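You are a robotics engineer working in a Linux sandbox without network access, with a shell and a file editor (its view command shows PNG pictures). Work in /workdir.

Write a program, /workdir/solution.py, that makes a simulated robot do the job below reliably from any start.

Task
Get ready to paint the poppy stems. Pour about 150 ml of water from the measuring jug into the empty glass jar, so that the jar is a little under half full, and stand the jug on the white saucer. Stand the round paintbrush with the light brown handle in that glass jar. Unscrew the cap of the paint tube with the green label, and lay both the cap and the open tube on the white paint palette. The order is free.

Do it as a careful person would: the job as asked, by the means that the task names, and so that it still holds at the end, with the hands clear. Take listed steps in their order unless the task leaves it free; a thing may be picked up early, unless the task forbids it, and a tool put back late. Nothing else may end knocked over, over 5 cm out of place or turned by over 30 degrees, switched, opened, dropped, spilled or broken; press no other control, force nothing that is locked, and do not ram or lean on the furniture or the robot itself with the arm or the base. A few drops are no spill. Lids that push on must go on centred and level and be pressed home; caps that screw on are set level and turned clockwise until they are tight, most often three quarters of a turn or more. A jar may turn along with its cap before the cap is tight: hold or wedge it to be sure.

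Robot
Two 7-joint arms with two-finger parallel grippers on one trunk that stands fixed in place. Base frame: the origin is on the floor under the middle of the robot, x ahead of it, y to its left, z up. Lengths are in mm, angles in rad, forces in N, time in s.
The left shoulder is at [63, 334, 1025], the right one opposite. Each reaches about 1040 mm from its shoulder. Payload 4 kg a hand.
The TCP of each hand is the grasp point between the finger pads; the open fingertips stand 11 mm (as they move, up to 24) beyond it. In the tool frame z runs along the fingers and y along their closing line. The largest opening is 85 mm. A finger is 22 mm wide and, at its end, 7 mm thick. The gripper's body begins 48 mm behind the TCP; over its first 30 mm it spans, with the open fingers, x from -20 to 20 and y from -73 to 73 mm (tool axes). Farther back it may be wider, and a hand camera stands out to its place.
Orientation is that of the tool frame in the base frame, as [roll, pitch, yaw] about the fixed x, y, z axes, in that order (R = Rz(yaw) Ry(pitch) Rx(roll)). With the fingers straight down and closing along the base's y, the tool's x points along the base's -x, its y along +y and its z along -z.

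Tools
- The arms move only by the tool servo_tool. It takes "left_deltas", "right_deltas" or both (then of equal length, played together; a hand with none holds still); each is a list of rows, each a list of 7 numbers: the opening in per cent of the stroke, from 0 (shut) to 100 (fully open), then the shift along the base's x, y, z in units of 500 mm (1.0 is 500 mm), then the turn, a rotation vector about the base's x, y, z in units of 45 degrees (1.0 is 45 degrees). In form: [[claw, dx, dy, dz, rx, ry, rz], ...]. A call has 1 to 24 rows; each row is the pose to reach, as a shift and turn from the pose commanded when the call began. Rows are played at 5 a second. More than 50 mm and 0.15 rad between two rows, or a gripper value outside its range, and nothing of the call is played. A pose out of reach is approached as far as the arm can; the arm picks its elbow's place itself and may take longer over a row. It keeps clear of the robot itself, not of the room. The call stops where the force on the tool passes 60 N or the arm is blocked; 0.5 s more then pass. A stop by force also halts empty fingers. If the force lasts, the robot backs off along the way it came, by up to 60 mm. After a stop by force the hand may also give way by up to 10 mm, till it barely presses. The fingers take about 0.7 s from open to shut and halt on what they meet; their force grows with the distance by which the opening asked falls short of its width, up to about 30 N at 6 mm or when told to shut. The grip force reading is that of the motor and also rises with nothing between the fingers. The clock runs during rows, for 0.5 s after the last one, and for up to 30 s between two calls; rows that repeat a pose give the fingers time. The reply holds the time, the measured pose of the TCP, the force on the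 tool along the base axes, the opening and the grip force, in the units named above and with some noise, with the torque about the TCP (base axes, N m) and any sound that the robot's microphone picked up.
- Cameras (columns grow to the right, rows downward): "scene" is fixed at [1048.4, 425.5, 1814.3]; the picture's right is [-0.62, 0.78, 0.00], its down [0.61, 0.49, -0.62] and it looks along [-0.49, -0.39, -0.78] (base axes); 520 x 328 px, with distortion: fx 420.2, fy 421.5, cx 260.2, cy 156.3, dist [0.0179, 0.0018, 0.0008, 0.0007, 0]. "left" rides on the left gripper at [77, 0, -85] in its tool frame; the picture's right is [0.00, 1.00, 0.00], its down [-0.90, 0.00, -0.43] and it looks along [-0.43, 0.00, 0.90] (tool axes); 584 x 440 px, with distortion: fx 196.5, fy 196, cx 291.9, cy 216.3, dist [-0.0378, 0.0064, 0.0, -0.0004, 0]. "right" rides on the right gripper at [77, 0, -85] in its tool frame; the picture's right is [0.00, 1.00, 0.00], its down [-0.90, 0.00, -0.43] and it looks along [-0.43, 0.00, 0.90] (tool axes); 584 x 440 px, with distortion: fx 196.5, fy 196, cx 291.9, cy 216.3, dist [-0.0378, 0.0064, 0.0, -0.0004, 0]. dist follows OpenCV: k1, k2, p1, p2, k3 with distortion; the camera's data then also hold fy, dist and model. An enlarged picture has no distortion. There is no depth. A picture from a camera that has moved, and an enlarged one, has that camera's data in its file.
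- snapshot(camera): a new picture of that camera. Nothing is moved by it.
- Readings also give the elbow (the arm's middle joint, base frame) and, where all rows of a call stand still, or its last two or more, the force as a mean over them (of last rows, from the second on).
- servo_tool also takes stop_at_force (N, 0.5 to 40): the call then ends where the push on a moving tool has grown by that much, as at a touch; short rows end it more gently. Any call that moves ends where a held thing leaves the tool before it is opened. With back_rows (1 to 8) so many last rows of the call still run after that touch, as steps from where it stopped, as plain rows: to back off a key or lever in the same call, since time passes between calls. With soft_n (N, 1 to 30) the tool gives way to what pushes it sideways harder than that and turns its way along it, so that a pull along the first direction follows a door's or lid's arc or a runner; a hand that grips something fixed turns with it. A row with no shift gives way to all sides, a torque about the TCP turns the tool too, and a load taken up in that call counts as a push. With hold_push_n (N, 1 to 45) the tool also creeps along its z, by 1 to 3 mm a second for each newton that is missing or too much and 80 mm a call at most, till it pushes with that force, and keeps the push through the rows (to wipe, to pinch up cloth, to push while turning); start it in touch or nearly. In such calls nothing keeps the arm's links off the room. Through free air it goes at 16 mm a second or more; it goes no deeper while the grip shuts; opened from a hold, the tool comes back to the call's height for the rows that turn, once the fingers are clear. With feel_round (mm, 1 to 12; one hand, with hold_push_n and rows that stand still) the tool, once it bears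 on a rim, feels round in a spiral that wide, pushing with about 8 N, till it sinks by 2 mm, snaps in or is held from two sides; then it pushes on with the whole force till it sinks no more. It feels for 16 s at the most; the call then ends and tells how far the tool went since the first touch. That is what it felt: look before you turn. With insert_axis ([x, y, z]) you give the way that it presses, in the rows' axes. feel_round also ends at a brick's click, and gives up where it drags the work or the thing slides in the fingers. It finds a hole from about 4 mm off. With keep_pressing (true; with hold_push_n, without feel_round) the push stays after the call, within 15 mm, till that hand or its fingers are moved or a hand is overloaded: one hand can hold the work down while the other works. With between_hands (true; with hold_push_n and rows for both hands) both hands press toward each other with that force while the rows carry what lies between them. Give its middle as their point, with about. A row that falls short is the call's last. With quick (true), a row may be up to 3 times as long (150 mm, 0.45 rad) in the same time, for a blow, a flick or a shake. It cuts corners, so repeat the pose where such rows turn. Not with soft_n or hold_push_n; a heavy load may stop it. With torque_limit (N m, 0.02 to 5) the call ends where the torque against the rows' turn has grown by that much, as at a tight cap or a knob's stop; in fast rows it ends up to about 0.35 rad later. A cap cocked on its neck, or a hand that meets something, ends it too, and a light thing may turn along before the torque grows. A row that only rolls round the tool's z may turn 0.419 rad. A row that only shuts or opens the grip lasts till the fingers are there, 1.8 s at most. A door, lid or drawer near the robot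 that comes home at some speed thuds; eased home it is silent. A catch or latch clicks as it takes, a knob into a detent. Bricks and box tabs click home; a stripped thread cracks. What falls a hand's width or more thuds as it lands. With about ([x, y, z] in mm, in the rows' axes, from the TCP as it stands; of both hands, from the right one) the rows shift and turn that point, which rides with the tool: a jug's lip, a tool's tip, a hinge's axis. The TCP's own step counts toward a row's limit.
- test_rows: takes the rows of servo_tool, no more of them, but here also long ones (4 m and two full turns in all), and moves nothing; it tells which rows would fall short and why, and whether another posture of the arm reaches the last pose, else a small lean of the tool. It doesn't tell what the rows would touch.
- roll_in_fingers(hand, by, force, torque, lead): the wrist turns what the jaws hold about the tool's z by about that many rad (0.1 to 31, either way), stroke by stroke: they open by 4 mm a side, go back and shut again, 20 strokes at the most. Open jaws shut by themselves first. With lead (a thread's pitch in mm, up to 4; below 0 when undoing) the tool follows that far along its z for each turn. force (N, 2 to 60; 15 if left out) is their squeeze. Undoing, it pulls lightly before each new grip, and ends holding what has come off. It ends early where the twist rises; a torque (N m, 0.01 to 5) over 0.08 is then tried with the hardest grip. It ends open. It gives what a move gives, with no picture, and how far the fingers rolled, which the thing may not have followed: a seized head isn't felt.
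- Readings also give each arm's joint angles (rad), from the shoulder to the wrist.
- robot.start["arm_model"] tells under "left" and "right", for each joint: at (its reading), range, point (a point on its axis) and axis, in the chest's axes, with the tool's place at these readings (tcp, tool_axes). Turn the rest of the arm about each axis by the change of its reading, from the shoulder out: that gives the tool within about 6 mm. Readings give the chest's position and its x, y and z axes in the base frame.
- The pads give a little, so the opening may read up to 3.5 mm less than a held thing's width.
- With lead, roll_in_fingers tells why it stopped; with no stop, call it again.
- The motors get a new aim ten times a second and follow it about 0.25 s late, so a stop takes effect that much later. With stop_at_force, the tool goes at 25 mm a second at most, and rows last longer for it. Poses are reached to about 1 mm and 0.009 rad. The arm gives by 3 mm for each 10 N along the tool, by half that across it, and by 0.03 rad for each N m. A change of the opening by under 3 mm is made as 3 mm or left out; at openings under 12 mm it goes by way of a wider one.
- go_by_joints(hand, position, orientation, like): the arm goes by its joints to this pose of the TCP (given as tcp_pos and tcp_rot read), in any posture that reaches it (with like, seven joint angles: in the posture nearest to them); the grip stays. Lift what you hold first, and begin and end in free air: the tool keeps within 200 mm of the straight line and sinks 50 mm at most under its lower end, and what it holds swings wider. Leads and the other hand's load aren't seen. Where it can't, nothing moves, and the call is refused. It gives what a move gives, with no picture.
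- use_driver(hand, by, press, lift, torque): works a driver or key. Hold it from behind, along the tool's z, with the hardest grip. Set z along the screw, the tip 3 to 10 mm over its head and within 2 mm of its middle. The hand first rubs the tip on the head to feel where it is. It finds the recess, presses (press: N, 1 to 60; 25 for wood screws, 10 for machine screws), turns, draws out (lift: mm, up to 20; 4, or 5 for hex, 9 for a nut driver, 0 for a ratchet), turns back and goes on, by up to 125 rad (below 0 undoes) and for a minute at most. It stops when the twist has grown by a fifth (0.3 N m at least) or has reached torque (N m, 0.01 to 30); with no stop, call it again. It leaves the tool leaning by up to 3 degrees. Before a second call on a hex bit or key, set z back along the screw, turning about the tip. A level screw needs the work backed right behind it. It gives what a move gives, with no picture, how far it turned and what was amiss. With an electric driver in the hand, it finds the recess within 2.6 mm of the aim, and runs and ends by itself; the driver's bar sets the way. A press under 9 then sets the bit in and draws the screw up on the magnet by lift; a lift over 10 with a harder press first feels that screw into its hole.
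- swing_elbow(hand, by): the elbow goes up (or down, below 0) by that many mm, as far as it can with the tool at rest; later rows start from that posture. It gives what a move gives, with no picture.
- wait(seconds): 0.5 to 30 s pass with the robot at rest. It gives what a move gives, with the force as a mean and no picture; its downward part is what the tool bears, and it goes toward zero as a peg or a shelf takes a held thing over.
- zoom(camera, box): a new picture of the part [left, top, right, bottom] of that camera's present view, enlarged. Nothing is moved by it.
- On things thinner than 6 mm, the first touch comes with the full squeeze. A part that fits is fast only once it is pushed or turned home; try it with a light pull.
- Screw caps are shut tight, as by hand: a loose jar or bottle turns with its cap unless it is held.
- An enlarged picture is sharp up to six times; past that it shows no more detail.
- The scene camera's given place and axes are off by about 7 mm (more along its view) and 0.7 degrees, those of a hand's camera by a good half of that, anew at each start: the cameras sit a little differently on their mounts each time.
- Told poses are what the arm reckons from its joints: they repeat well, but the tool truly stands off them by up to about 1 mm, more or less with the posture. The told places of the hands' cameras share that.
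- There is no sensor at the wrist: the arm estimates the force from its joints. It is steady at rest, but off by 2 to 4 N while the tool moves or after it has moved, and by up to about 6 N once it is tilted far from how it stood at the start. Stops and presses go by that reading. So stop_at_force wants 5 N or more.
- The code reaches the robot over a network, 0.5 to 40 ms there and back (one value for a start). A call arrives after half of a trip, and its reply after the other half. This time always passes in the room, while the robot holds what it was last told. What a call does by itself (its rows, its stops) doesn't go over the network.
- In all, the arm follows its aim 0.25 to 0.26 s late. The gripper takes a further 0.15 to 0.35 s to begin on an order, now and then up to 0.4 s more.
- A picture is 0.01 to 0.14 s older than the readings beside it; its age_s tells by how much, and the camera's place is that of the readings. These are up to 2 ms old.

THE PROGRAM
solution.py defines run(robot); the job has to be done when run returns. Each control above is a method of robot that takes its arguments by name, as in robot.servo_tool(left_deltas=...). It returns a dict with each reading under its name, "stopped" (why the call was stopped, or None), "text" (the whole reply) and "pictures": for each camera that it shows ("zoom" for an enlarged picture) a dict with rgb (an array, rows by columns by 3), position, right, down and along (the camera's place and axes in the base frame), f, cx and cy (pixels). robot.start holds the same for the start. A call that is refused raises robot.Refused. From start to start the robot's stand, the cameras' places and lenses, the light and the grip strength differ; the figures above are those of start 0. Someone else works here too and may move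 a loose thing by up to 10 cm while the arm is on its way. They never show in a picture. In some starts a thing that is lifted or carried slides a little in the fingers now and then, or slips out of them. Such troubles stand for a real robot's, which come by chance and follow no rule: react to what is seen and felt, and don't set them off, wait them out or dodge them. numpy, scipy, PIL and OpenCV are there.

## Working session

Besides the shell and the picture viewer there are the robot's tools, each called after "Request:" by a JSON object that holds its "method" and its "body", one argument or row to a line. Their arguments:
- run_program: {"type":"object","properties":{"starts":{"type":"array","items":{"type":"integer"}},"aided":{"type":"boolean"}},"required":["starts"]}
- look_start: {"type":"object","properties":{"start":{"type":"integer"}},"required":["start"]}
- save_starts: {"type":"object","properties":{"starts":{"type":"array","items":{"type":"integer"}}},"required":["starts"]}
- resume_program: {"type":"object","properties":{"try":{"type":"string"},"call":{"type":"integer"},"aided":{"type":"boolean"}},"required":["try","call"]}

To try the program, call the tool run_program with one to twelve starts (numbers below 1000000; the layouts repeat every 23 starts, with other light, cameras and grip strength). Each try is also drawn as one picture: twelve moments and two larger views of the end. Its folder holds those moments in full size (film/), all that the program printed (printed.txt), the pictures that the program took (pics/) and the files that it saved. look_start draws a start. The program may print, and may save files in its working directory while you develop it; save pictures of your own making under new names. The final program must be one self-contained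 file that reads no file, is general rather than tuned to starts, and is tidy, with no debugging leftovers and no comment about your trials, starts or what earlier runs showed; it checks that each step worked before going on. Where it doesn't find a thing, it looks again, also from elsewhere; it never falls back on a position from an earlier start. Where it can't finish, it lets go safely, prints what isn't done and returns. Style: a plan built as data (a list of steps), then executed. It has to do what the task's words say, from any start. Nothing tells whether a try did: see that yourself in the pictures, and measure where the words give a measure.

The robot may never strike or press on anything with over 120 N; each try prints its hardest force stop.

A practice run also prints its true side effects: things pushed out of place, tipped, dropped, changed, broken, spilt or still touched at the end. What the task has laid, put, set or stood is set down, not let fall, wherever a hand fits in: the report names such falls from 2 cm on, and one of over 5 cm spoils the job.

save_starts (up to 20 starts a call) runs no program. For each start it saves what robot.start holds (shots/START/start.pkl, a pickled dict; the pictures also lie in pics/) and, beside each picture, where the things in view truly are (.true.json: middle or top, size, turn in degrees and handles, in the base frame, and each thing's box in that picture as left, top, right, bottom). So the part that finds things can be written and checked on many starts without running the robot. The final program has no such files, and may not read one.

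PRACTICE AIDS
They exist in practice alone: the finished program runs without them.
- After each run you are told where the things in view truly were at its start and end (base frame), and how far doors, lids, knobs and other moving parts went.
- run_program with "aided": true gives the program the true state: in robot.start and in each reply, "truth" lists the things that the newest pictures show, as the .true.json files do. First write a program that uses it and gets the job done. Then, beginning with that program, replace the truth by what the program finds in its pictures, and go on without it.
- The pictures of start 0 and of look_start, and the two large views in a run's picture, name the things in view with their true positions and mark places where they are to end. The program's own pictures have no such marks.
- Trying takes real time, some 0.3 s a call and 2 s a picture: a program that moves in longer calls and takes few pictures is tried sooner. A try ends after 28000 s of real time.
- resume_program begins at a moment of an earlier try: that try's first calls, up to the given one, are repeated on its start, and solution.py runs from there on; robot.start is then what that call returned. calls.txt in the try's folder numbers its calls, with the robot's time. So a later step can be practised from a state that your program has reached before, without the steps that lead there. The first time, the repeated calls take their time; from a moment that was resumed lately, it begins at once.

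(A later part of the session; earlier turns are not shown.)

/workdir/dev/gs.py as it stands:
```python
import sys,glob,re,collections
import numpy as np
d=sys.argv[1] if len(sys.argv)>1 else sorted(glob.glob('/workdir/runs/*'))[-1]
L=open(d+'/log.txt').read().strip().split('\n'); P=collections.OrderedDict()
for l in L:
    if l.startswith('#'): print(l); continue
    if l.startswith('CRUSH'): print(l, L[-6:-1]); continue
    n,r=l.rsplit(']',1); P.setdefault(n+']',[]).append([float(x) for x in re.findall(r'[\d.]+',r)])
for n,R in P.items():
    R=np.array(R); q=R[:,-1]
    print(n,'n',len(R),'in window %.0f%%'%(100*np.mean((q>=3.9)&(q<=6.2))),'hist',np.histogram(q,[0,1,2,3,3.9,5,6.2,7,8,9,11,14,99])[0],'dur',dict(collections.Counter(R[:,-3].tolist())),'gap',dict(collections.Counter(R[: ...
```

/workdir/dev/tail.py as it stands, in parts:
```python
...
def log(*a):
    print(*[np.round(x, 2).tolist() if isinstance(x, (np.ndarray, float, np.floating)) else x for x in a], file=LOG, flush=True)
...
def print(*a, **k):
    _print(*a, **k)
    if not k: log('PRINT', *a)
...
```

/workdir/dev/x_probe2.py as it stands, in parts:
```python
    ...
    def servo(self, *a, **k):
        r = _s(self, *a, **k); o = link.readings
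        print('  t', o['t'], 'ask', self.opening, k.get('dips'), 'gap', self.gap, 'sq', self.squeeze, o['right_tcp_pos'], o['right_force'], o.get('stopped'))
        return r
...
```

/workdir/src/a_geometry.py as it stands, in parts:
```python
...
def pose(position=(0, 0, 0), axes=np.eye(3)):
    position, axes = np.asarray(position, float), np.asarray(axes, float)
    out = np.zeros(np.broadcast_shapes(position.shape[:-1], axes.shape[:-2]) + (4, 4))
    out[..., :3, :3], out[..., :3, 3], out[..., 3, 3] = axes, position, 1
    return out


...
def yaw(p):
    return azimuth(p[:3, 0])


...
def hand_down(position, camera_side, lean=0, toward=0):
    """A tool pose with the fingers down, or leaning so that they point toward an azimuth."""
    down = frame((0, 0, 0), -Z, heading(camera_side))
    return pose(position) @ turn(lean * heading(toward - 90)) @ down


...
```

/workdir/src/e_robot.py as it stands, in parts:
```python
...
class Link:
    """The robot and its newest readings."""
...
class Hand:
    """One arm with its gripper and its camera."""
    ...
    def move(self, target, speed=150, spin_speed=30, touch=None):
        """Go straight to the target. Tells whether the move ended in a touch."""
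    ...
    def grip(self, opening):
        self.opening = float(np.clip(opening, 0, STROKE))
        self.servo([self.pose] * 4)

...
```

View /tmp/m.png

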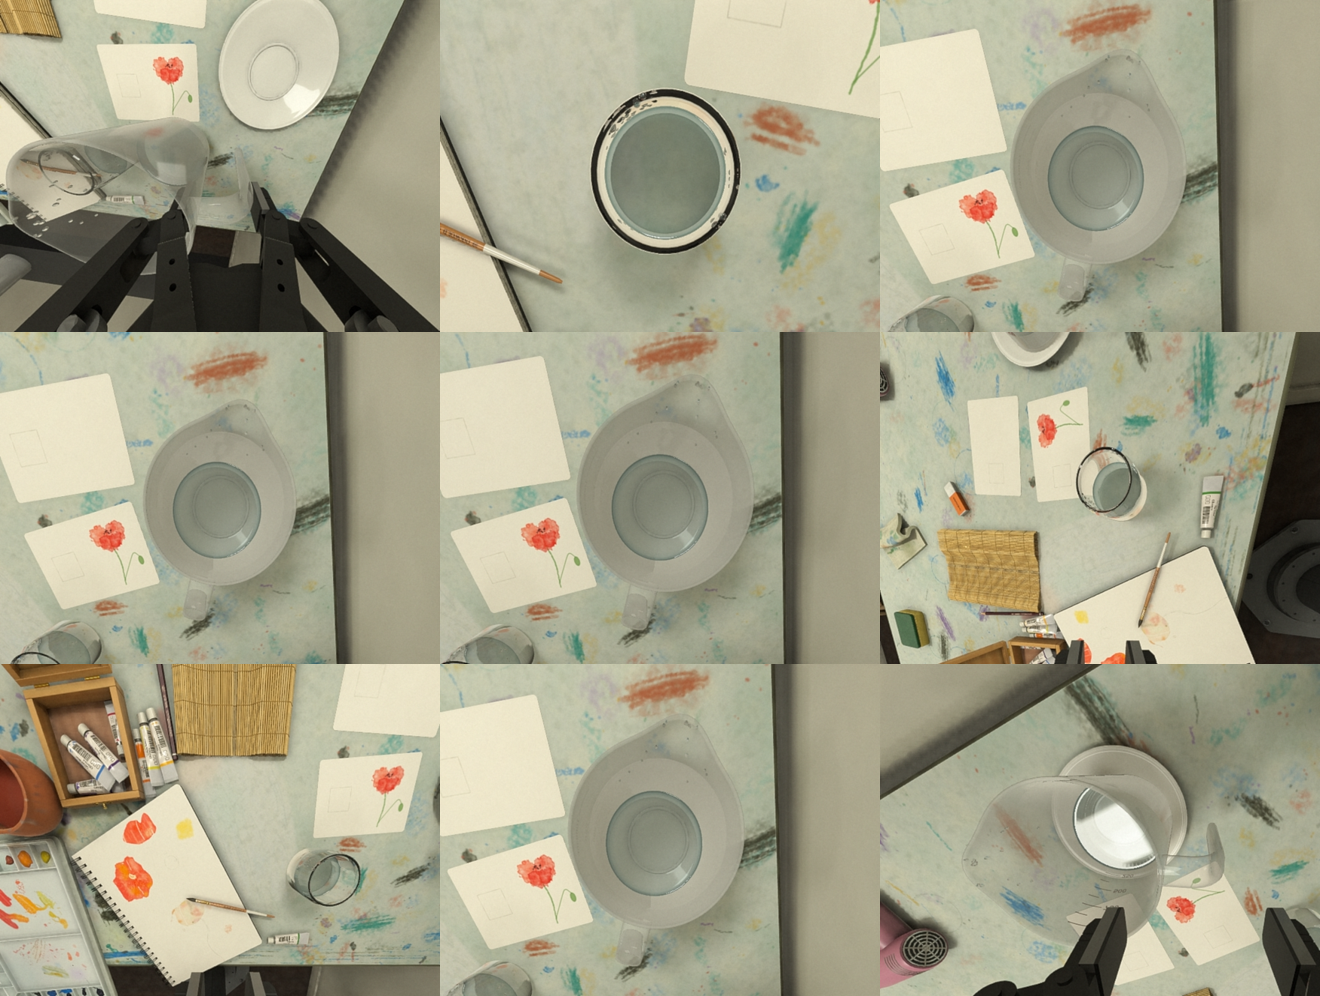

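```bash
cd /workdir && sed -n 86,101p runs/063_start511111/calls.txt | tr '\n' ';'; echo; for d in runs/063_* runs/055_* runs/054_*; do python3 - "$d" <<'EOF'
import sys
d=sys.argv[1]
L=[l.split() for l in open(d+'/calls.txt') if l[0].isdigit()]
k=next((i for i,l in enumerate(L) if l[3]=='roll_in_fingers'),None)
if k is None: print(d,'no roll'); sys.exit()
j=k
zs=[i for i in range(k) if L[i][3]=='zoom']
a=zs[-3]
b=next(i for i in range(a,k) if L[i][3]=='go_by_joints')
print(d[5:],a+1,[round(float(L[i][1])-float(L[i-1][1]),1) for i in range(a+1,b)])
EOF
done
```

```text
86 212.4 s servo_tool;87 219.3 s go_by_joints;88 219.3 s zoom;89 223.1 s go_by_joints;90 223.2 s zoom;91 225.1 s servo_tool;92 230.4 s go_by_joints;93 232.1 s servo_tool;94 232.1 s zoom;95 233.5 s servo_tool;96 235.2 s servo_tool;97 237.9 s servo_tool;98 238.8 s servo_tool;99 239.9 s servo_tool;100 242.3 s servo_tool;101 243.5 s servo_tool;
063_start400001 95 [1.4, 2.0, 2.3, 1.0, 1.1, 1.3, 1.2, 1.3, 1.8, 1.7]
063_start411112 174 [1.4, 1.7, 2.7, 0.9, 1.2, 1.3, 1.1, 1.4, 1.7, 1.7]
063_start422223 95 [1.4, 1.9, 2.4, 0.9, 1.1, 1.3, 1.1, 1.4, 1.7, 1.9]
063_start433334 95 [1.4, 1.9, 2.5, 0.9, 1.1, 1.3, 1.7, 1.9]
063_start444445 95 [1.4, 1.9, 2.8, 0.9, 1.1, 1.7, 1.7, 1.9]
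063_start455556 94 [1.4, 2.0, 2.3, 0.9, 1.2, 1.8, 1.2, 1.3, 1.1, 1.3, 1.8, 1.7]
063_start466667 95 [1.4, 1.8, 3.2, 0.9, 1.1, 1.4, 1.1, 1.3, 1.8, 1.9]
063_start477778 95 [1.4, 1.7, 2.9, 0.9, 1.1, 1.3, 1.1, 1.3, 1.7, 1.7]
063_start488889 95 [1.4, 1.9, 2.6, 1.0, 1.1, 1.3, 1.8, 1.7]
063_start500000 95 [1.4, 1.9, 2.4, 0.9, 1.2, 1.3, 1.1, 1.4, 1.7, 1.7]
runs/063_start511111 no roll
063_start522222 95 [1.4, 1.9, 2.7, 1.0, 1.1, 1.3, 1.1, 1.7, 1.1, 1.4, 1.7, 1.9]
055_start102468 95 [1.4, 1.7, 2.8, 1.0, 1.1, 1.7, 1.1, 1.4, 1.1, 1.3, 1.1, 1.4, 1.5, 1.8, 1.1, 1.7, 1.1, 1.3, 1.8, 1.7]
055_start13579 95 [1.4, 1.9, 2.6, 0.9, 1.1, 1.3, 1.1, 1.3, 1.7, 1.9]
055_start213579 102 [1.4, 1.7, 2.8, 0.9, 1.1, 1.4, 1.1, 1.3, 1.1, 1.3, 1.7, 2.0]
055_start24680 95 [1.4, 1.9, 2.1, 1.0, 1.0, 1.4, 1.7, 1.7]
055_start324680 95 [1.4, 2.0, 2.5, 0.9, 1.1, 1.3, 1.1, 1.4, 1.7, 1.9]
055_start35791 95 [1.4, 1.8, 2.9, 0.9, 1.2, 1.3, 1.1, 1.3, 1.8, 1.7]
055_start46802 95 [1.4, 1.7, 2.7, 0.9, 1.1, 1.3, 1.1, 1.8, 1.1, 1.8, 1.1, 1.4, 1.7, 1.7]
055_start57913 102 [1.4, 1.7, 2.5, 0.9, 1.1, 1.3, 1.6, 1.3, 1.7, 1.7]
055_start68024 95 [1.4, 2.0, 2.7, 0.9, 1.2, 1.3, 1.7, 1.8]
runs/055_start79135 no roll
055_start80246 102 [1.4, 1.8, 2.7, 0.9, 1.2, 1.3, 1.8, 1.9]
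055_start91357 102 [1.4, 1.9, 2.6, 0.9, 1.1, 1.3, 1.8, 1.9]
054_start63 95 [1.3, 1.8, 2.7, 1.0, 1.1, 1.3, 1.1, 1.8, 1.1, 1.3, 1.2, 1.3, 1.7, 1.9]
054_start64 94 [1.4, 1.7, 2.6, 0.9, 1.1, 1.3, 1.1, 1.8, 1.1, 1.3, 1.7, 1.7]
054_start65 102 [1.4, 1.8, 2.7, 1.0, 1.1, 1.4, 1.1, 1.8, 1.2, 1.3, 1.8, 1.7]
054_start66 95 [1.3, 2.0, 2.3, 0.9, 1.2, 1.3, 1.1, 1.3, 1.7, 1.3, 1.1, 1.3, 1.7, 1.8]
054_start67 95 [1.4, 1.7, 2.7, 0.9, 1.1, 1.3, 1.1, 1.3, 1.8, 1.7]
054_start68 95 [1.4, 1.9, 2.6, 0.9, 1.1, 1.3, 1.1, 1.7, 1.7, 1.8]
054_start69 95 [1.4, 1.7, 2.7, 0.9, 1.2, 2.1, 1.1, 1.3, 1.8, 1.7]
054_start70 95 [1.4, 1.7, 2.8, 0.9, 1.6, 1.5, 1.1, 1.3, 1.1, 1.3, 1.7, 1.7]
054_start71 94 [1.4, 1.7, 2.9, 0.9, 1.2, 1.8, 1.2, 1.3, 1.7, 1.8]
054_start72 95 [1.4, 1.7, 2.9, 0.9, 1.2, 1.5, 1.1, 1.3, 1.8, 1.7]
054_start73 102 [1.4, 1.9, 2.6, 1.0, 1.1, 1.3, 1.7, 1.8]
054_start74 95 [1.4, 1.7, 3.0, 0.9, 1.1, 1.3, 1.7, 1.9]
```

```bash
cd /workdir && cat > solution.py <<'EOF'
def run(robot):
    out = open('log.txt', 'w')
    r = robot.start
    print(r['text'], file=out)
    print([k for k in r], file=out)
    for ask in (26, 26, 17):
        r = robot.servo_tool(right_deltas=[[ask / .85, 0, 0, 0, 0, 0, 0]] * 3)
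        print(ask, r['t'], r['right_finger_gap'], r['right_finger_force'], file=out)
EOF
```

```text
(no output)
```

Request:
{"method": "resume_program", "body": {
  "try": "063_start511111",
  "call": 100
}}

```text
start 511111: the program ran to its end; ended at 246 s after 3 calls; force stops 0; side effects: tube green broken; picture: runs/064_start511111/film.png
truly, at the start (base frame, mm): measuring jug middle [530.0, -295.0, 822.0], turned -90.0 degrees; glass jar middle [590.0, -160.0, 802.0], turned -90.0 degrees; saucer middle [730.0, -410.0, 760.0], turned -90.0 degrees; round paintbrush middle [528.0, -26.0, 769.0], turned 168.0 degrees; sap green paint tube middle [461.0, -143.0, 757.0], turned 1.0 degrees; paint palette middle [467.0, 366.0, 765.0], turned -84.0 degrees; poppy page middle [539.0, 69.0, 765.0], turned to -0.0 degrees (shut 0.0, open 160.0); sketchbook middle [533.0, 80.0, 761.0], turned -61.0 degrees; tube cap middle [460.0, -104.0, 759.0], turned 1.0 degrees
truly, at the end (base frame, mm): measuring jug middle [722.0, -399.0, 834.0], turned 131.0 degrees; glass jar middle [590.0, -160.0, 802.0], turned -90.0 degrees; saucer middle [731.0, -410.0, 760.0], turned -91.0 degrees; round paintbrush middle [528.0, -26.0, 769.0], turned 168.0 degrees; sap green paint tube middle [463.0, -142.0, 757.0], turned 3.0 degrees; paint palette middle [467.0, 366.0, 765.0], turned -84.0 degrees; tube cap middle [461.0, -104.0, 759.0], turned 3.0 degrees; poppy page middle [539.0, 69.0, 765.0], turned to -0.0 degrees (shut 0.0, open 160.0); sketchbook middle [533.0, 80.0, 761.0], turned -61.0 degrees; poppy study card middle [700.0, -230.0, 750.0], turned -86.0 degrees; palette lid middle [466.0, 362.0, 754.0], turned -84.0 degrees; deep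 yellow paint tube middle [757.0, 77.0, 755.0], turned -75.0 degrees; orange paint tube middle [737.0, 105.0, 754.0], turned -82.0 degrees; lemon yellow paint tube middle [752.0, 94.0, 757.0], turned -80.0 degrees; blank watercolour card middle [830.0, -240.0, 750.0], turned -93.0 degrees; tube cap middle [754.0, 133.0, 760.0], turned 97.0 degrees
truly, parts that move: poppy page turns from 0 (shut) to 160 (open) degrees: -0 at the start, -0 to -0 on the way, -0 at the end; brass hook turns from 0 (shut) to 80 (open) degrees: 80 at the start, 80 to 80 on the way, 80 at the end; wooden paint box lid turns from 0 (shut) to 112 (open) degrees: 112 at the start, 112 to 112 on the way, 112 at the end; bamboo slats turns from 62 (shut) to 0 (open) degrees: 62.3 at the start, 62.3 to 62.3 on the way, 62.3 at the end; bamboo slats turns from 115 (shut) to 0 (open) degrees: 115.5 at the start, 115.5 to 115.5 on the way, 115.5 at the end; bamboo slats turns from 30 (shut) to 0 (open) degrees: 2.3 at the start, 2.3 to 2.3 on the way, 2.3 at the end; bamboo slats turns from 30 (shut) to 0 (open) degrees: -0 at the start, -0 to -0 on the way, -0 at the end; bamboo slats turns from 115 (shut) to 0 (open) degrees: 115.5 at the start, 115.5 to 115.5 on the way, 115.5 at the end
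```

```bash
cd /workdir && cat runs/064_start511111/log.txt | grep -v "^left" | cut -c1-400; cp dev/final_v2.py solution.py; for n in 056 057 058 059 060 061; do echo == $n; python3 dev/gs.py runs/${n}_start79135 2>&1 | cut -c1-330; done
```

```text
t: 242.3
right_tcp_pos: [463.2, -133.7, 777.2]
right_tcp_rot: [-3.138, -0.345, 1.587]
right_force: [0.0, 0.9, 1.2]
right_torque: [-0.26, -0.18, 0.04]
right_finger_gap: 20.1
right_finger_force: 0.0
right_joint angles: [0.066, 0.716, -0.218, 1.957, -0.463, 0.454, 1.775]
right_elbow: [334.9, -316.9, 1343.0]
right joints allow a turn about the tool's z of: [5.585, -2.793]
chest position: [0.0, 0.1, 1024.8]
chest axes: [[1.0, 0.0, 0.0], [0.0, 1.0, 0.0], [0.0, 0.0, 1.0]]
['stopped', 'text', 't', 'left_tcp_pos', 'left_tcp_rot', 'left_force', 'left_torque', 'left_finger_gap', 'left_finger_force', 'left_joint angles', 'left_elbow', 'right_tcp_pos', 'right_tcp_rot', 'right_force', 'right_torque', 'right_finger_gap', 'right_finger_force', 'right_joint angles', 'right_elbow', "right joints allow a turn about the tool's z of", 'chest position', 'chest axes', 'pictures', 
26 243.9 26.1 0.0
26 245.0 26.1 0.1
17 246.5 16.8 0.0
== 056
Traceback (most recent call last):
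  File "/workdir/dev/gs.py", line 4, in <module>
    L=open(d+'/log.txt').read().strip().split('\n'); P=collections.OrderedDict()
      ~~~~^^^^^^^^^^^^^^
FileNotFoundError: [Errno 2] No such file or directory: 'runs/056_start79135/log.txt'
== 057
Traceback (most recent call last):
  File "/workdir/dev/gs.py", line 4, in <module>
    L=open(d+'/log.txt').read().strip().split('\n'); P=collections.OrderedDict()
      ~~~~^^^^^^^^^^^^^^
FileNotFoundError: [Errno 2] No such file or directory: 'runs/057_start79135/log.txt'
== 058
Traceback (most recent call last):
  File "/workdir/dev/gs.py", line 4, in <module>
    L=open(d+'/log.txt').read().strip().split('\n'); P=collections.OrderedDict()
      ~~~~^^^^^^^^^^^^^^
FileNotFoundError: [Errno 2] No such file or directory: 'runs/058_start79135/log.txt'
== 059
Traceback (most recent call last):
  File "/workdir/dev/gs.py", line 4, in <module>
    L=open(d+'/log.txt').read().strip().split('\n'); P=collections.OrderedDict()
      ~~~~^^^^^^^^^^^^^^
FileNotFoundError: [Errno 2] No such file or directory: 'runs/059_start79135/log.txt'
== 060
[[17, 20, 20, 20]] n 19 in window 0% hist [18  0  0  0  0  0  0  0  1  0  0  0] dur {1.7: 1, 1.3: 11, 1.4: 7} gap {19.6: 4, 20.0: 9, 20.4: 6}
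== 061
[[17, 17, 20, 20]] n 30 in window 0% hist [ 1  0  0  0  0  0  0 10 18  1  0  0] dur {1.7: 1, 1.3: 20, 1.4: 7, 1.5: 1, 1.8: 1} gap {19.6: 21, 20.0: 9}
[[17, 17, 20.5, 20.5]] n 30 in window 0% hist [ 6  0  0  0  0  0  1  7 12  4  0  0] dur {1.3: 15, 1.4: 10, 1.9: 2, 1.8: 3} gap {20.0: 17, 20.8: 4, 19.6: 7, 20.4: 2}
[[17, 17, 21, 21]] n 30 in window 0% hist [25  0  0  0  0  0  0  1  3  1  0  0] dur {1.3: 1, 1.9: 14, 2.0: 4, 1.8: 6, 1.4: 2, 1.5: 2, 2.2: 1} gap {20.8: 3, 22.0: 17, 21.2: 1, 19.6: 5, 22.4: 4}
[[17, 17, 17], [20.5, 20.5]] n 20 in window 0% hist [ 0  0  0  0  0  0  0 13  7  0  0  0] dur {0.9: 20} gap {19.6: 13, 20.0: 7}
[[17, 17, 17], [21, 21]] n 20 in window 0% hist [9 0 0 0 0 0 0 7 3 1 0 0] dur {1.0: 1, 0.9: 10, 1.5: 2, 1.6: 1, 1.4: 6} gap {22.4: 3, 22.0: 6, 20.0: 11}
[[18.5, 18.5, 20, 20]] n 300 in window 57% hist [ 26  16  24  36 120  47  22   9   0   0   0   0] dur {1.3: 164, 1.9: 13, 1.8: 31, 1.4: 90, 1.5: 2} gap {20.0: 121, 20.4: 160, 20.8: 19}
```

```bash
cd /workdir && cat dev/tail.py | head -70; grep -h -i "pinch\|servo" runs/054_start69/log.txt | head -8; python3 - <<'EOF'
import re,collections
L=[l for l in open('/workdir/runs/061_start79135/log.txt') if l.startswith('[[18.5')]
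C=collections.defaultdict(list)
for l in L:
    d,g,q=map(float,re.findall(r'[\d.]+',l.rsplit(']',1)[1]))
    C[(d>1.6,g)].append(q)
for k in sorted(C): print(k,len(C[k]),sorted(C[k])[::max(1,len(C[k])//25)])
EOF
```

```text
# ---- dev hooks
import pickle, time
LOG = open('log.txt', 'w')
def log(*a):
    print(*[np.round(x, 2).tolist() if isinstance(x, (np.ndarray, float, np.floating)) else x for x in a], file=LOG, flush=True)
_print = print
def print(*a, **k):
    _print(*a, **k)
    if not k: log('PRINT', *a)
DEV = dict(step='', n=0, known={}, st=None, thing=None)
NAMES = {'measuring jug': ('jug', 180, 15.5), 'glass jar': ('jar', 0, 0), 'saucer': ('saucer', 0, 0), 'sap green paint tube': ('tube', 90, 0), 'round paintbrush': ('brush', -90, 0), 'paint palette': ('palette', 0, 0)}
NAMES['tube cap'] = ('cap', 0, 0)
THINGS = 'jug jar saucer tube cap brush palette'.split()
_call = Link.call
def call(self, name, **k):
    try: o = _call(self, name, **k)
    except Failed as e: log('REFUSED', name, str(e)[:150]); raise
    st = DEV['st']
    for t in o.get('truth') or []:
        n = t['name']
        if n == 'tube cap' and t['centre'][0] > 700 and abs(t['centre'][1] - 110) < 110: continue
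        if n not in NAMES and 'cap' not in n and 'slat' not in n and 'brush' not in n:
            old = DEV.setdefault('others', {}).get(n); DEV['others'][n] = t
            if old and np.linalg.norm(np.subtract(t['centre'], old['centre'])) > 12: log('MOVED other', self.readings['t'], n, old['centre'], t['centre'])
        if n in NAMES:
            old = DEV['known'].get(n); held = [h for h in (st.left, st.right) if h.load is getattr(st, NAMES[n][0])]
            if held:
                p = held[0].pose; loc = carry(inverse(p), t['centre'])
                if np.linalg.norm(loc - DEV.get('in' + n, 999)) > 2.5: log('  inhand', self.readings['t'], n[-5:], loc.round(), 'z', t['centre'][2], t['yaw'], t['tilt'], 'gap', held[0].gap, held[0].squeeze); DEV['in' + n] = loc
            elif old and (n != 'tube cap' or st.cap.at is not None) and np.linalg.norm(np.subtract(t['centre'], old['centre'])) > 3: log('MOVED', self.readings['t'], n, old['centre'], old['yaw'], '->', t['centre'], t['yaw'], t['tilt'], 'tcp', place(st.left.pose).round(), place(st.right.pose).round())
            DEV['known'][n] = t
    if name == 'zoom': DEV['pic'] = dict(o['pictures']['zoom'], truth=o.get('truth'))
    if name == 'roll_in_fingers': log('  roll', o['text'][-90:].replace('\n', '|'), 'gaps', st.left.gap, st.right.gap, st.right.squeeze)
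    elif o.get('stopped'): log('  stop', o['t'], o['stopped'][8:60], place(st.left.pose if 'left_deltas' in k else st.right.pose))
    for t in o.get('truth') or []:
        if 'blob' in t['name'] or 'drop' in t['name']: log('BLOB', t['name'], t['centre'])
    for key in o:
        if 'sound' in key and o[key]: log('  SOUND', o.get('t'), o[key])
    if name == 'go_by_joints': log('jump', k['hand'], o['t'], np.array(k['position']).round(), np.array(o[k['hand'] + '_joint angles']), np.array(o[k['hand'] + '_elbow']).round())
    return o
Link.call = call
_look = Hand.look
def look(self, *a, **k):
    v = _look(self, *a, **k); DEV['n'] += 1; st = DEV['st']
    v.name = f"{DEV['n']:03d}_{DEV['step']}_{self.side[0]}"
    pickle.dump(dict(DEV['pic'], tcp=self.pose, err=self.mount_error, table=st.table, at={n: getattr(st, n).at for n in THINGS}, hands={h.side: (h.pose, h.hold, h.gap) for h in (st.left, st.right)}, known=DEV['known']), open(v.name + '.pkl', 'wb'))
    return v
Hand.look = look
_grip = Hand.grip
def grip(self, w):
    _grip(self, w)
    if self.squeeze > 1: log('  grip', self.side, float(w), self.gap, self.squeeze)
Hand.grip = grip
for _n in ('find', 'still_there'):
    def _mk(f):
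        def g(self, thing, *a, **k):
            DEV['thing'] = thing; return f(self, thing, *a, **k)
        return g
    setattr(Studio, _n, _mk(getattr(Studio, _n)))
_seen = seen
def seen(shape, view, guess, *a, **k):
    ok = _seen(shape, view, guess, *a, **k); found = ok if ok is not None else _seen(shape, view, guess, -9); e = ''
    for n, (s, dy, off) in NAMES.items():
        if getattr(DEV['st'], s) is DEV['thing'] and n in DEV['known']:
            t = DEV['known'][n]; d = inverse(pose([*t['centre'][:2], 750]) @ turn([0, 0, t['yaw'] + dy]) @ pose([off, 0, 0])) @ found
            e = f"err {place(d).round(1)} {yaw(d) * (shape.turn_step < 360):.1f}"
    log('  see', view.name, DEV['thing'].name, ok is not None, shape.score(view, found), 'shift', round(apart(place(found), place(guess)), 1), e); return ok
_init = Studio.__init__
def init(self, robot):
  pinch 1.5 20.2 3.3
  pinch 1.9 20.2 4.3
(False, 20.0) 117 [1.5, 3.3, 3.6, 3.6, 3.7, 3.7, 3.8, 3.8, 3.9, 3.9, 4.0, 4.0, 4.0, 4.1, 4.1, 4.2, 4.2, 4.3, 4.4, 4.4, 4.5, 4.6, 4.7, 4.8, 4.9, 5.1, 5.2, 5.3, 5.9, 6.5]
(False, 20.4) 129 [0.1, 0.3, 1.8, 3.0, 3.6, 3.9, 4.1, 4.2, 4.3, 4.4, 4.4, 4.6, 4.6, 4.8, 4.9, 5.0, 5.1, 5.3, 5.6, 5.9, 6.2, 6.3, 6.5, 6.8, 7.0, 7.5]
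(False, 20.8) 10 [0.8, 1.1, 1.3, 1.5, 2.4, 2.6, 4.7, 4.7, 4.8, 5.9]
(True, 20.0) 4 [0.0, 0.6, 1.3, 4.1]
(True, 20.4) 31 [0.0, 0.0, 0.0, 0.1, 0.1, 0.1, 0.1, 0.1, 0.2, 0.3, 0.4, 0.4, 0.4, 0.7, 1.0, 1.1, 1.4, 1.7, 1.9, 2.0, 2.1, 2.1, 2.2, 2.4, 2.4, 2.4, 2.5, 2.5, 2.6, 2.7, 2.8]
(True, 20.8) 9 [0.4, 0.7, 1.1, 1.8, 2.1, 2.3, 2.6, 2.6, 2.7]
```

```bash
cd /workdir && for d in runs/05[0-4]_* runs/04*; do [ -f $d/log.txt ] && grep -q "  pinch" $d/log.txt && echo ${d#runs/} $(grep "  pinch" $d/log.txt | head -7 | awk '{printf "%s:%s/%s  ",$2,$3,$4}'); done | tail -60
```

```text
052_start0 1.5:19.9/2.2
052_start11 1.5:20.0/2.1
052_start14 1.5:20.0/1.9 1.5:20.0/0.0 1.9:20.9/0.1 2.3:20.3/0.0 2.7:20.3/0.1 3.0:20.0/0.1 3.0:20.0/0.1
052_start15 1.5:20.0/2.2
052_start3 1.5:20.1/2.9 1.1:20.1/1.7
052_start4 1.5:19.9/2.5 1.1:19.9/2.2
053_start0 1.5:19.9/4.0 1.5:19.9/3.4 1.9:19.9/5.4
053_start14 1.5:19.7/4.6 1.5:20.0/0.2 1.9:19.7/5.9
053_start3 1.5:20.1/3.2 1.9:20.1/3.7 2.3:20.1/4.8
053_start4 1.5:19.9/2.5 1.9:19.9/4.6 1.5:19.9/3.4 1.9:19.9/4.4
054_start63 1.5:19.9/3.8 1.9:19.9/0.0 2.3:19.5/3.7 2.7:19.5/5.2
054_start64 1.5:20.0/0.6 1.9:20.0/1.1 2.3:19.7/4.1
054_start65 1.5:20.1/2.9 1.9:20.4/0.0 2.3:20.1/5.1
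054_start66 1.5:19.9/0.4 1.9:19.6/3.4 2.3:19.9/0.0 2.7:19.6/6.0
054_start67 1.5:20.0/3.2 1.9:20.0/4.1
054_start68 1.5:20.1/2.6 1.9:20.1/4.1
054_start69 1.5:20.2/3.3 1.9:20.2/4.3
054_start70 1.5:19.6/2.9 1.9:19.6/3.5 2.3:19.6/5.0
054_start71 1.5:19.9/0.0 1.9:19.6/4.1
054_start72 1.5:20.1/2.4 1.9:20.1/3.9
054_start73 1.5:20.0/4.9
054_start74 1.5:19.7/4.2
040_start0 1.5:19.9/4.9
040_start11 1.5:19.6/4.7
040_start4 1.5:19.9/2.3 1.9:19.5/4.3
041_start0 1.5:19.9/3.4
041_start11 1.5:20.0/5.3
041_start4 1.5:19.9/2.1 1.9:19.5/4.4
042_start0 1.5:19.9/4.0
042_start11 1.5:20.0/4.2
042_start4 1.5:19.9/2.3 1.9:19.5/3.7 1.5:19.9/3.7
043_start40 1.5:20.0/4.2
043_start41 1.5:20.0/3.7
043_start42 1.5:19.7/4.5
043_start43 1.5:20.0/2.9 1.9:20.4/0.0 2.3:19.6/5.2
043_start44 1.5:19.6/3.8
043_start45 1.5:20.0/2.0 1.9:19.6/4.3
043_start46 1.5:20.1/4.2
043_start47 1.5:19.8/4.9
043_start48 1.5:20.1/3.4
043_start49 1.5:19.9/3.6
043_start50 1.5:20.1/4.0
043_start51 1.5:19.6/3.8
044_start40 1.5:20.0/3.3
044_start52 1.5:19.5/4.5
044_start53 1.5:19.9/3.6
044_start54 1.5:20.1/3.4
044_start55 1.5:20.1/4.5
044_start56 1.5:20.0/3.9
044_start57 1.5:20.1/4.9
044_start58 1.5:19.6/5.0
044_start59 1.5:20.0/3.8
044_start60 1.5:20.0/2.5 1.9:20.0/4.3
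044_start61 1.5:20.0/2.3 1.9:20.5/0.1 2.3:19.6/6.4 1.9:20.0/5.0
044_start62 1.5:20.0/3.2
047_start6006 1.5:19.9/3.1 1.9:19.9/3.3
```

```bash
cd /workdir && cat > dev/x_one.py <<'EOF'


def run(robot):
    link = Link(robot); out = open('log.txt', 'w')
    h = Hand.__new__(Hand); h.link, h.side = link, 'right'; h.opening = h.gap
    grasp = pose(-4 * Z) @ h.pose
    print('start', h.gap, h.squeeze, file=out)
    def go(rises, asks):
        h.opening = 0
        try: h.servo([pose(z * Z) @ grasp for z in rises], dips=[-a for a in asks])
        except Failed as e: print('#', e, file=out)
    for k, asks in enumerate(SEQ):
        if k: go([4] * 3, [26] * 3)
        t0 = link.readings['t']
        go([3, 2, 1, 0], asks)
        print(asks, f"{link.readings['t'] - t0:.1f}s {h.gap}/{h.squeeze}", file=out, flush=True)
        if link.readings['t'] - t0 > 2.1 and h.squeeze < 0.5:
            go([4] * 3, [26] * 3); go([0] * 3, [26] * 3); go([0] * 3, [17] * 3)
            if h.gap < 18.5: print('CRUSHED', h.gap, h.squeeze, file=out, flush=True); return
EOF
(cat src/*.py; echo "SEQ=[[18.5,18.5,21.5,21.5]]*2+[[18.5,18.5,21,21]]*6+[[18.5,18.5,20.5,20.5]]*10+[[18.5,18.5,20,20]]*10+[[18.5,18.5,19.5,19.5]]*20+[[18.5,18.5,19,19]]*20+[[18.5]*4]*10"; cat dev/x_one.py) > solution.py; python3 -m py_compile solution.py
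```

```text
(no output)
```

Request:
{"method": "resume_program", "body": {
  "try": "063_start511111",
  "call": 99
}}

```text
start 511111: the program ran to its end; ended at 434 s after 155 calls; force stops 0; side effects: none; picture: runs/065_start511111/film.png
truly, at the start (base frame, mm): measuring jug middle [530.0, -295.0, 822.0], turned -90.0 degrees; glass jar middle [590.0, -160.0, 802.0], turned -90.0 degrees; saucer middle [730.0, -410.0, 760.0], turned -90.0 degrees; round paintbrush middle [528.0, -26.0, 769.0], turned 168.0 degrees; sap green paint tube middle [461.0, -143.0, 757.0], turned 1.0 degrees; paint palette middle [467.0, 366.0, 765.0], turned -84.0 degrees; poppy page middle [539.0, 69.0, 765.0], turned to -0.0 degrees (shut 0.0, open 160.0); sketchbook middle [533.0, 80.0, 761.0], turned -61.0 degrees; tube cap middle [460.0, -104.0, 759.0], turned 1.0 degrees
truly, at the end (base frame, mm): measuring jug middle [722.0, -399.0, 834.0], turned 131.0 degrees; glass jar middle [590.0, -160.0, 802.0], turned -90.0 degrees; saucer middle [731.0, -410.0, 760.0], turned -91.0 degrees; round paintbrush middle [528.0, -26.0, 769.0], turned 168.0 degrees; sap green paint tube middle [463.0, -157.0, 757.0], turned 2.0 degrees; paint palette middle [467.0, 366.0, 765.0], turned -84.0 degrees; tube cap middle [462.0, -119.0, 759.0], turned 2.0 degrees; poppy page middle [539.0, 69.0, 765.0], turned to -0.0 degrees (shut 0.0, open 160.0); sketchbook middle [533.0, 80.0, 761.0], turned -61.0 degrees; poppy study card middle [700.0, -230.0, 750.0], turned -86.0 degrees; palette lid middle [466.0, 362.0, 754.0], turned -84.0 degrees; deep yellow paint tube middle [757.0, 77.0, 755.0], turned -75.0 degrees; orange paint tube middle [737.0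, 105.0, 754.0], turned -82.0 degrees; lemon yellow paint tube middle [752.0, 94.0, 757.0], turned -80.0 degrees; blank watercolour card middle [830.0, -240.0, 750.0], turned -93.0 degrees; tube cap middle [754.0, 133.0, 760.0], turned 97.0 degrees
truly, parts that move: poppy page turns from 0 (shut) to 160 (open) degrees: -0 at the start, -0 to -0 on the way, -0 at the end; brass hook turns from 0 (shut) to 80 (open) degrees: 80 at the start, 80 to 80 on the way, 80 at the end; wooden paint box lid turns from 0 (shut) to 112 (open) degrees: 112 at the start, 112 to 112 on the way, 112 at the end; bamboo slats turns from 62 (shut) to 0 (open) degrees: 62.3 at the start, 62.3 to 62.3 on the way, 62.3 at the end; bamboo slats turns from 115 (shut) to 0 (open) degrees: 115.5 at the start, 115.5 to 115.5 on the way, 115.5 at the end; bamboo slats turns from 30 (shut) to 0 (open) degrees: 2.3 at the start, 2.3 to 2.3 on the way, 2.3 at the end; bamboo slats turns from 30 (shut) to 0 (open) degrees: -0 at the start, -0 to -0 on the way, -0 at the end; bamboo slats turns from 115 (shut) to 0 (open) degrees: 115.5 at the start, 115.5 to 115.5 on the way, 115.5 at the end
```

```bash
cd /workdir && cp dev/final_v2.py solution.py; cat > dev/go.py <<'EOF'
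import sys,glob,collections
d=sys.argv[1] if len(sys.argv)>1 else sorted(glob.glob('/workdir/runs/*'))[-1]
P=collections.OrderedDict()
for l in open(d+'/log.txt'):
    if ']' in l and l[0]=='[': n,r=l.rsplit(']',1); P.setdefault(n+']',[]).append(r.strip().replace('s ',':'))
    else: print(l.strip())
for n,r in P.items(): print(n,' '.join(r))
EOF
python3 dev/go.py
```

```text
start 26.1 0.0
[18.5, 18.5, 21.5, 21.5] 1.3:20.1/3.5 1.9:22.8/0.1
[18.5, 18.5, 21, 21] 1.3:19.5/3.3 1.3:19.5/4.0 1.9:22.1/0.0 1.8:22.1/0.0 1.8:22.1/0.0 1.8:20.5/0.0
[18.5, 18.5, 20.5, 20.5] 1.3:19.5/3.2 1.3:19.5/4.1 1.3:19.1/2.8 1.3:19.5/1.8 1.3:19.1/3.5 1.3:19.1/0.3 1.8:20.5/0.0 1.3:18.8/1.2 1.3:18.8/0.6 1.3:18.8/0.1
[18.5, 18.5, 20, 20] 1.3:18.8/0.0 1.3:18.8/0.2 1.3:18.8/0.0 1.4:18.8/0.1 1.3:19.1/0.1 1.3:19.1/0.0 1.3:19.5/0.0 1.8:20.1/0.0 1.3:18.5/0.7 1.3:18.5/0.2
[18.5, 18.5, 19.5, 19.5] 1.3:18.5/0.4 1.4:18.5/0.1 1.3:18.8/0.1 1.8:19.1/0.0 1.3:18.5/0.5 1.4:18.5/0.8 1.3:18.5/0.0 1.8:19.1/0.1 1.3:18.5/0.1 1.8:19.1/0.0 1.3:20.1/0.1 1.3:18.8/0.1 1.3:18.8/0.1 1.3:18.8/0.0 1.3:18.8/0.1 1.3:18.8/0.0 1.3:18.8/0.1 1.3:18.8/0.1 1.3:18.8/0.1 1.3:18.8/0.0
[18.5, 18.5, 19, 19] 1.4:18.8/0.1 1.3:18.8/0.0 1.3:18.8/0.0 1.3:18.8/0.1 1.3:18.8/0.0 1.3:18.8/0.0 1.3:18.8/0.0 1.3:18.8/0.0 1.4:18.8/0.1 1.3:18.8/0.2 1.3:18.8/0.1 1.3:18.8/0.0 1.3:18.8/0.1 1.3:18.8/0.1 1.3:18.8/0.0 1.4:18.8/0.0 1.3:18.8/0.0 1.3:18.8/0.1 1.3:18.8/0.0 1.3:18.8/0.0
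[18.5, 18.5, 18.5, 18.5] 1.3:18.8/0.0 1.3:18.8/0.0 1.3:18.8/0.1 1.3:18.8/0.1 1.3:18.8/0.0 1.3:18.8/0.1 1.3:18.8/0.0 1.3:18.8/0.1 1.4:18.8/0.1 1.3:18.8/0.0
```

```bash
cd /workdir && cat > dev/x_jar.py <<'EOF'


def run(robot):
    link = Link(robot); out = open('log.txt', 'w')
    h = Hand.__new__(Hand); h.link, h.side = link, 'right'; h.opening = h.gap
    def go(rises, asks, side=0):
        h.opening = 0
        try: h.servo([pose(z * Z + side * grasp[:3, 1]) @ grasp for z in rises], dips=[-a for a in asks])
        except Failed as e: print('#', e, file=out)
    grasp = h.pose
    go([0] * 3, [26] * 3); go([0] * 4, [0] * 4); print('shut', h.gap, h.squeeze, file=out)
    go([0] * 3, [26] * 3)
    for ask in np.arange(18, 10, -1.0):
        go([0] * 3, [24] * 3); t0 = link.readings['t']; go([0] * 4, [ask] * 4)
        print(f"[{ask}] {link.readings['t'] - t0:.1f}s {h.gap}/{h.squeeze}", file=out)
    for name, n in PROTO:
        for k in range(n):
            go([0] * 3, [24] * 3); t0 = link.readings['t']
            go([0] * len(name), name)
            print(name, f"{link.readings['t'] - t0:.1f}s {h.gap}/{h.squeeze}", file=out, flush=True)
EOF
(cat src/*.py; echo "PROTO=[]"; cat dev/x_jar.py) > solution.py; python3 -m py_compile solution.py
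```

```text
(no output)
```

Request:
{"method": "resume_program", "body": {
  "try": "063_start511111",
  "call": 100
}}

```text
start 511111: the program ran to its end; ended at 269 s after 19 calls; force stops 0; side effects: tube green broken; picture: runs/066_start511111/film.png
truly, at the start (base frame, mm): measuring jug middle [530.0, -295.0, 822.0], turned -90.0 degrees; glass jar middle [590.0, -160.0, 802.0], turned -90.0 degrees; saucer middle [730.0, -410.0, 760.0], turned -90.0 degrees; round paintbrush middle [528.0, -26.0, 769.0], turned 168.0 degrees; sap green paint tube middle [461.0, -143.0, 757.0], turned 1.0 degrees; paint palette middle [467.0, 366.0, 765.0], turned -84.0 degrees; poppy page middle [539.0, 69.0, 765.0], turned to -0.0 degrees (shut 0.0, open 160.0); sketchbook middle [533.0, 80.0, 761.0], turned -61.0 degrees; tube cap middle [460.0, -104.0, 759.0], turned 1.0 degrees
truly, at the end (base frame, mm): measuring jug middle [722.0, -399.0, 834.0], turned 131.0 degrees; glass jar middle [590.0, -160.0, 802.0], turned -90.0 degrees; saucer middle [731.0, -410.0, 760.0], turned -91.0 degrees; round paintbrush middle [528.0, -26.0, 769.0], turned 168.0 degrees; sap green paint tube middle [463.0, -142.0, 757.0], turned 3.0 degrees; paint palette middle [467.0, 366.0, 765.0], turned -84.0 degrees; tube cap middle [462.0, -104.0, 759.0], turned 3.0 degrees; poppy page middle [539.0, 69.0, 765.0], turned to -0.0 degrees (shut 0.0, open 160.0); sketchbook middle [533.0, 80.0, 761.0], turned -61.0 degrees; poppy study card middle [700.0, -230.0, 750.0], turned -86.0 degrees; palette lid middle [466.0, 362.0, 754.0], turned -84.0 degrees; deep yellow paint tube middle [757.0, 77.0, 755.0], turned -75.0 degrees; lemon yellow paint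 tube middle [752.0, 94.0, 757.0], turned -80.0 degrees; blank watercolour card middle [830.0, -240.0, 750.0], turned -93.0 degrees; tube cap middle [754.0, 133.0, 760.0], turned 97.0 degrees; violet paint tube middle [712.0, 175.0, 760.0], turned 6.0 degrees
truly, parts that move: poppy page turns from 0 (shut) to 160 (open) degrees: -0 at the start, -0 to -0 on the way, -0 at the end
```

```bash
cd /workdir && cp dev/final_v2.py solution.py; python3 dev/go.py
```

```text
shut 9.9 42.2
[18.0] 1.7:18.5/0.0
[17.0] 1.7:17.5/0.1
[16.0] 1.8:15.5/1.2
[15.0] 1.3:14.9/0.8
[14.0] 1.3:13.5/0.1
[13.0] 1.3:12.9/0.3
[12.0] 1.4:11.9/0.1
[11.0] 1.3:10.9/0.1
```

```bash
cd /workdir && for d in runs/05[2-4]_* runs/04[34]*; do [ -f $d/log.txt ] && echo -n "${d#runs/???_start}:$(grep '  grip right 0.0' $d/log.txt | head -1 | awk '{print $5}')/$(grep '  grip right 0.0' $d/log.txt | tail -1 | awk '{print $5}')  "; done; echo; ls runs/05[6-9]_start79135; cat runs/05[6-9]_start79135/printed.txt | head -70 | cut -c1-200
```

```text
0:/  11:/  14:/  15:/  3:/  4:/  0:/  14:/  3:/  4:/  63:29.3/26.9  64:29.6/26.2  65:25.4/22.7  66:30.5/27.4  67:22.6/19.8  68:21.2/18.9  69:24.4/21.4  70:31.1/28.4  71:27.9/25.2  72:21.6/18.9  73:42.8/39.7  74:38.3/34.8  40:31.9/29.8  41:34.6/31.3  42:42.9/40.6  43:25.6/22.7  44:44.3/41.7  45:24.2/21.9  46:32.8/29.2  47:42.0/39.0  48:19.6/16.4  49:29.7/26.9  50:42.8/39.2  51:36.4/33.0  40:32.5/29.3  52:40.4/37.5  53:23.1/20.7  54:22.9/19.6  55:39.5/35.8  56:41.6/38.4  57:40.3/37.4  58:44.0/41.8  59:31.7/28.8  60:22.6/20.0  61:33.4/29.9  62:36.0/32.9  
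runs/056_start79135:
calls.txt
film
film.png
printed.txt
solution.py

runs/057_start79135:
calls.txt
film
film.png
printed.txt
solution.py

runs/058_start79135:
calls.txt
film
film.png
printed.txt
solution.py

runs/059_start79135:
calls.txt
film
film.png
printed.txt
solution.py
tcp [ 460.  -133.8  776.7] 32.0
  t 264.7 ask 26 None gap 26.0 sq 0.0 [459.9, -134.0, 780.9] [2.9, -0.7, -1.1] None
  t 266.1 ask 20 (1.5, 1.5, 0, 0) gap 20.0 sq 3.3 [459.9, -133.5, 777.1] [3.0, -0.5, 1.8] None
  t 267.2 ask 26 None gap 25.6 sq 0.0 [459.8, -134.6, 780.2] [3.2, -0.7, -0.9] None
  t 268.9 ask 20 (np.float64(1.9), np.float64(1.9), 0, 0) gap 19.6 sq 5.6 [460.1, -133.3, 779.4] [2.1, -0.8, 4.5] None
266.9 gap 20.0 sq 0.0 [459.5, -134.2, 776.3] [3.5, -0.6, -1.0] None
t: 266.9
left_tcp_pos: [440.8, 435.1, 1099.8]
left_tcp_rot: [3.141, 0.001, 2.098]
left_force: [0.1, -0.9, -0.1]
left_torque: [0.28, 0.16, -0.26]
left_finger_gap: 85.2
left_finger_force: 0.1
left_joint angles: [-0.201, 0.194, 0.093, 1.468, -0.019, 1.48, -1.805]
left_elbow: [138.8, 351.1, 1438.0]
right_tcp_pos: [459.5, -134.2, 776.3]
right_tcp_rot: [-3.138, -0.349, 1.588]
right_force: [3.5, -0.6, -1.0]
right_torque: [-0.08, 0.39, 0.2]
right_finger_gap: 20.0
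right_finger_force: 0.0
right_joint angles: [0.066, 0.714, -0.216, 1.97, -0.482, 0.443, 1.796]
right_elbow: [334.0, -317.1, 1343.9]
right jo
273.0 gap 20.8 sq 0.0 [459.6, -133.8, 776.7] [3.0, 0.6, -0.6] None
t: 273.0
left_tcp_pos: [440.8, 435.1, 1099.8]
left_tcp_rot: [3.141, 0.001, 2.098]
left_force: [0.0, -0.6, -0.1]
left_torque: [0.24, 0.13, -0.27]
left_finger_gap: 85.2
left_finger_force: 0.1
left_joint angles: [-0.201, 0.194, 0.093, 1.468, -0.019, 1.48, -1.805]
left_elbow: [138.8, 351.1, 1438.0]
right_tcp_pos: [459.6, -133.8, 776.7]
right_tcp_rot: [-3.14, -0.349, 1.586]
right_force: [3.0, 0.6, -0.6]
right_torque: [-0.27, 0.45, 0.16]
right_finger_gap: 20.8
right_finger_force: 0.0
right_joint angles: [0.065, 0.714, -0.22, 1.97, -0.478, 0.442, 1.792]
right_elbow: [334.0, -318.1, 1343.9]
right join
281.9 gap 19.6 sq 0.0 [460.4, -134.0, 776.8] [1.7, -1.4, -1.3] None
t: 281.9
left_tcp_pos: [440.8, 435.1, 1099.8]
left_tcp_rot: [3.141, 0.001, 2.098]
left_force: [0.1, -0.9, 0.1]
left_torque: [0.25, 0.16, -0.21]
left_finger_gap: 85.2
left_finger_force: 0.1
left_joint angles: [-0.201, 0.194, 0.093, 1.468, -0.019, 1.48, -1.805]
left_elbow: [138.8, 351.1, 1438.0]
right_tcp_pos: [460.4, -134.0, 776.8]
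right_tcp_rot: [-3.14, -0.349, 1.588]
right_force: [1.7, -1.4, -1.3]
right_torque: [0.1, 0.27, 0.03]
right_finger_gap: 19.6
right_finger_force: 0.0
right_joint angles: [0.063, 0.714, -0.222, 1.969, -0.473, 0.442, 1.787]
right_elbow: [334.0, -318.1, 1343.9]
right join
```

```bash
cd /workdir && cat > dev/x_jar.py <<'EOF'


def run(robot):
    link = Link(robot); out = open('log.txt', 'w')
    h = Hand.__new__(Hand); h.link, h.side = link, 'right'; h.opening = 85
    def go(rises, asks, side=0):
        h.opening = 0
        try: h.servo([pose(z * Z + side * grasp[:3, 1]) @ grasp for z in rises], dips=[-min(85, a) for a in asks])
        except Failed as e: print('#', e, file=out)
    if h.pose[2, 3] > 900:
        grasp = hand_down((590, -160, 835), yaw(h.pose))
        h.grip(85); h.move(pose(100 * Z) @ grasp); h.move(grasp, speed=30, touch=8)
        h.grip(0); print('shut', h.gap, h.squeeze, file=out); h.grip(85)
    grasp = h.pose
    for name, n in PROTO:
        for k in range(n):
            go([4] * 3, [W + 6] * 3); t0 = link.readings['t']
            go(np.linspace(3, 0, len(name)), W - 20 + np.array(name))
            print(name, f"{link.readings['t'] - t0:.1f}s {h.gap - W + 20:.1f}/{h.squeeze}", file=out, flush=True)
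EOF
(cat src/*.py; echo "W=76; PROTO=[([a]*4,3) for a in (22,21.5,21,20.5,20,19.5,19,18.5,18,17.5,17,16.5,16,15)]"; cat dev/x_jar.py) > solution.py; python3 -m py_compile solution.py
```

```text
(no output)
```

Request:
{"method": "resume_program", "body": {
  "try": "063_start511111",
  "call": 87
}}

```text
start 511111: the program ran to its end; ended at 337 s after 89 calls; force stops 0; side effects: rinse jar is still touched; picture: runs/067_start511111/film.png
truly, at the start (base frame, mm): measuring jug middle [530.0, -295.0, 822.0], turned -90.0 degrees; glass jar middle [590.0, -160.0, 802.0], turned -90.0 degrees; saucer middle [730.0, -410.0, 760.0], turned -90.0 degrees; round paintbrush middle [528.0, -26.0, 769.0], turned 168.0 degrees; sap green paint tube middle [461.0, -143.0, 757.0], turned 1.0 degrees; paint palette middle [467.0, 366.0, 765.0], turned -84.0 degrees; poppy page middle [539.0, 69.0, 765.0], turned to -0.0 degrees (shut 0.0, open 160.0); sketchbook middle [533.0, 80.0, 761.0], turned -61.0 degrees; tube cap middle [460.0, -104.0, 759.0], turned 1.0 degrees
truly, at the end (base frame, mm): measuring jug middle [722.0, -399.0, 834.0], turned 131.0 degrees; glass jar middle [595.0, -160.0, 803.0], turned -89.0 degrees; saucer middle [731.0, -410.0, 760.0], turned -91.0 degrees; round paintbrush middle [528.0, -26.0, 769.0], turned 168.0 degrees; sap green paint tube middle [461.0, -143.0, 757.0], turned 1.0 degrees; paint palette middle [467.0, 366.0, 765.0], turned -84.0 degrees; poppy study card middle [700.0, -230.0, 750.0], turned -86.0 degrees; tube cap middle [460.0, -104.0, 759.0], turned 1.0 degrees; poppy page middle [539.0, 69.0, 765.0], turned to -0.0 degrees (shut 0.0, open 160.0); sketchbook middle [533.0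, 80.0, 761.0], turned -61.0 degrees; blank watercolour card middle [830.0, -240.0, 750.0], turned -93.0 degrees; bamboo slats middle [871.0, -100.0, 757.0], turned to 115.5 degrees (shut 115.0, open 0.0); bamboo slats middle [871.0, -89.0, 763.0], turned to 62.3 degrees (shut 62.0, open 0.0); bamboo slats middle [871.0, -96.0, 751.0], turned to -0.0 degrees (shut 30.0, open 0.0); deep yellow paint tube middle [757.0, 77.0, 755.0], turned -75.0 degrees; bamboo slats middle [871.0, -70.0, 764.0], turned to 2.3 degrees (shut 30.0, open 0.0)
truly, parts that move: poppy page turns from 0 (shut) to 160 (open) degrees: -0 at the start, -0 to -0 on the way, -0 at the end; brass hook turns from 0 (shut) to 80 (open) degrees: 80 at the start, 80 to 80 on the way, 80 at the end; wooden paint box lid turns from 0 (shut) to 112 (open) degrees: 112 at the start, 112 to 112 on the way, 112 at the end; bamboo slats turns from 62 (shut) to 0 (open) degrees: 62.3 at the start, 62.3 to 62.3 on the way, 62.3 at the end; bamboo slats turns from 115 (shut) to 0 (open) degrees: 115.5 at the start, 115.5 to 115.5 on the way, 115.5 at the end; bamboo slats turns from 30 (shut) to 0 (open) degrees: 2.3 at the start, 2.3 to 2.3 on the way, 2.3 at the end; bamboo slats turns from 30 (shut) to 0 (open) degrees: -0 at the start, -0 to -0 on the way, -0 at the end; bamboo slats turns from 115 (shut) to 0 (open) degrees: 115.5 at the start, 115.5 to 115.5 on the way, 115.5 at the end
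```

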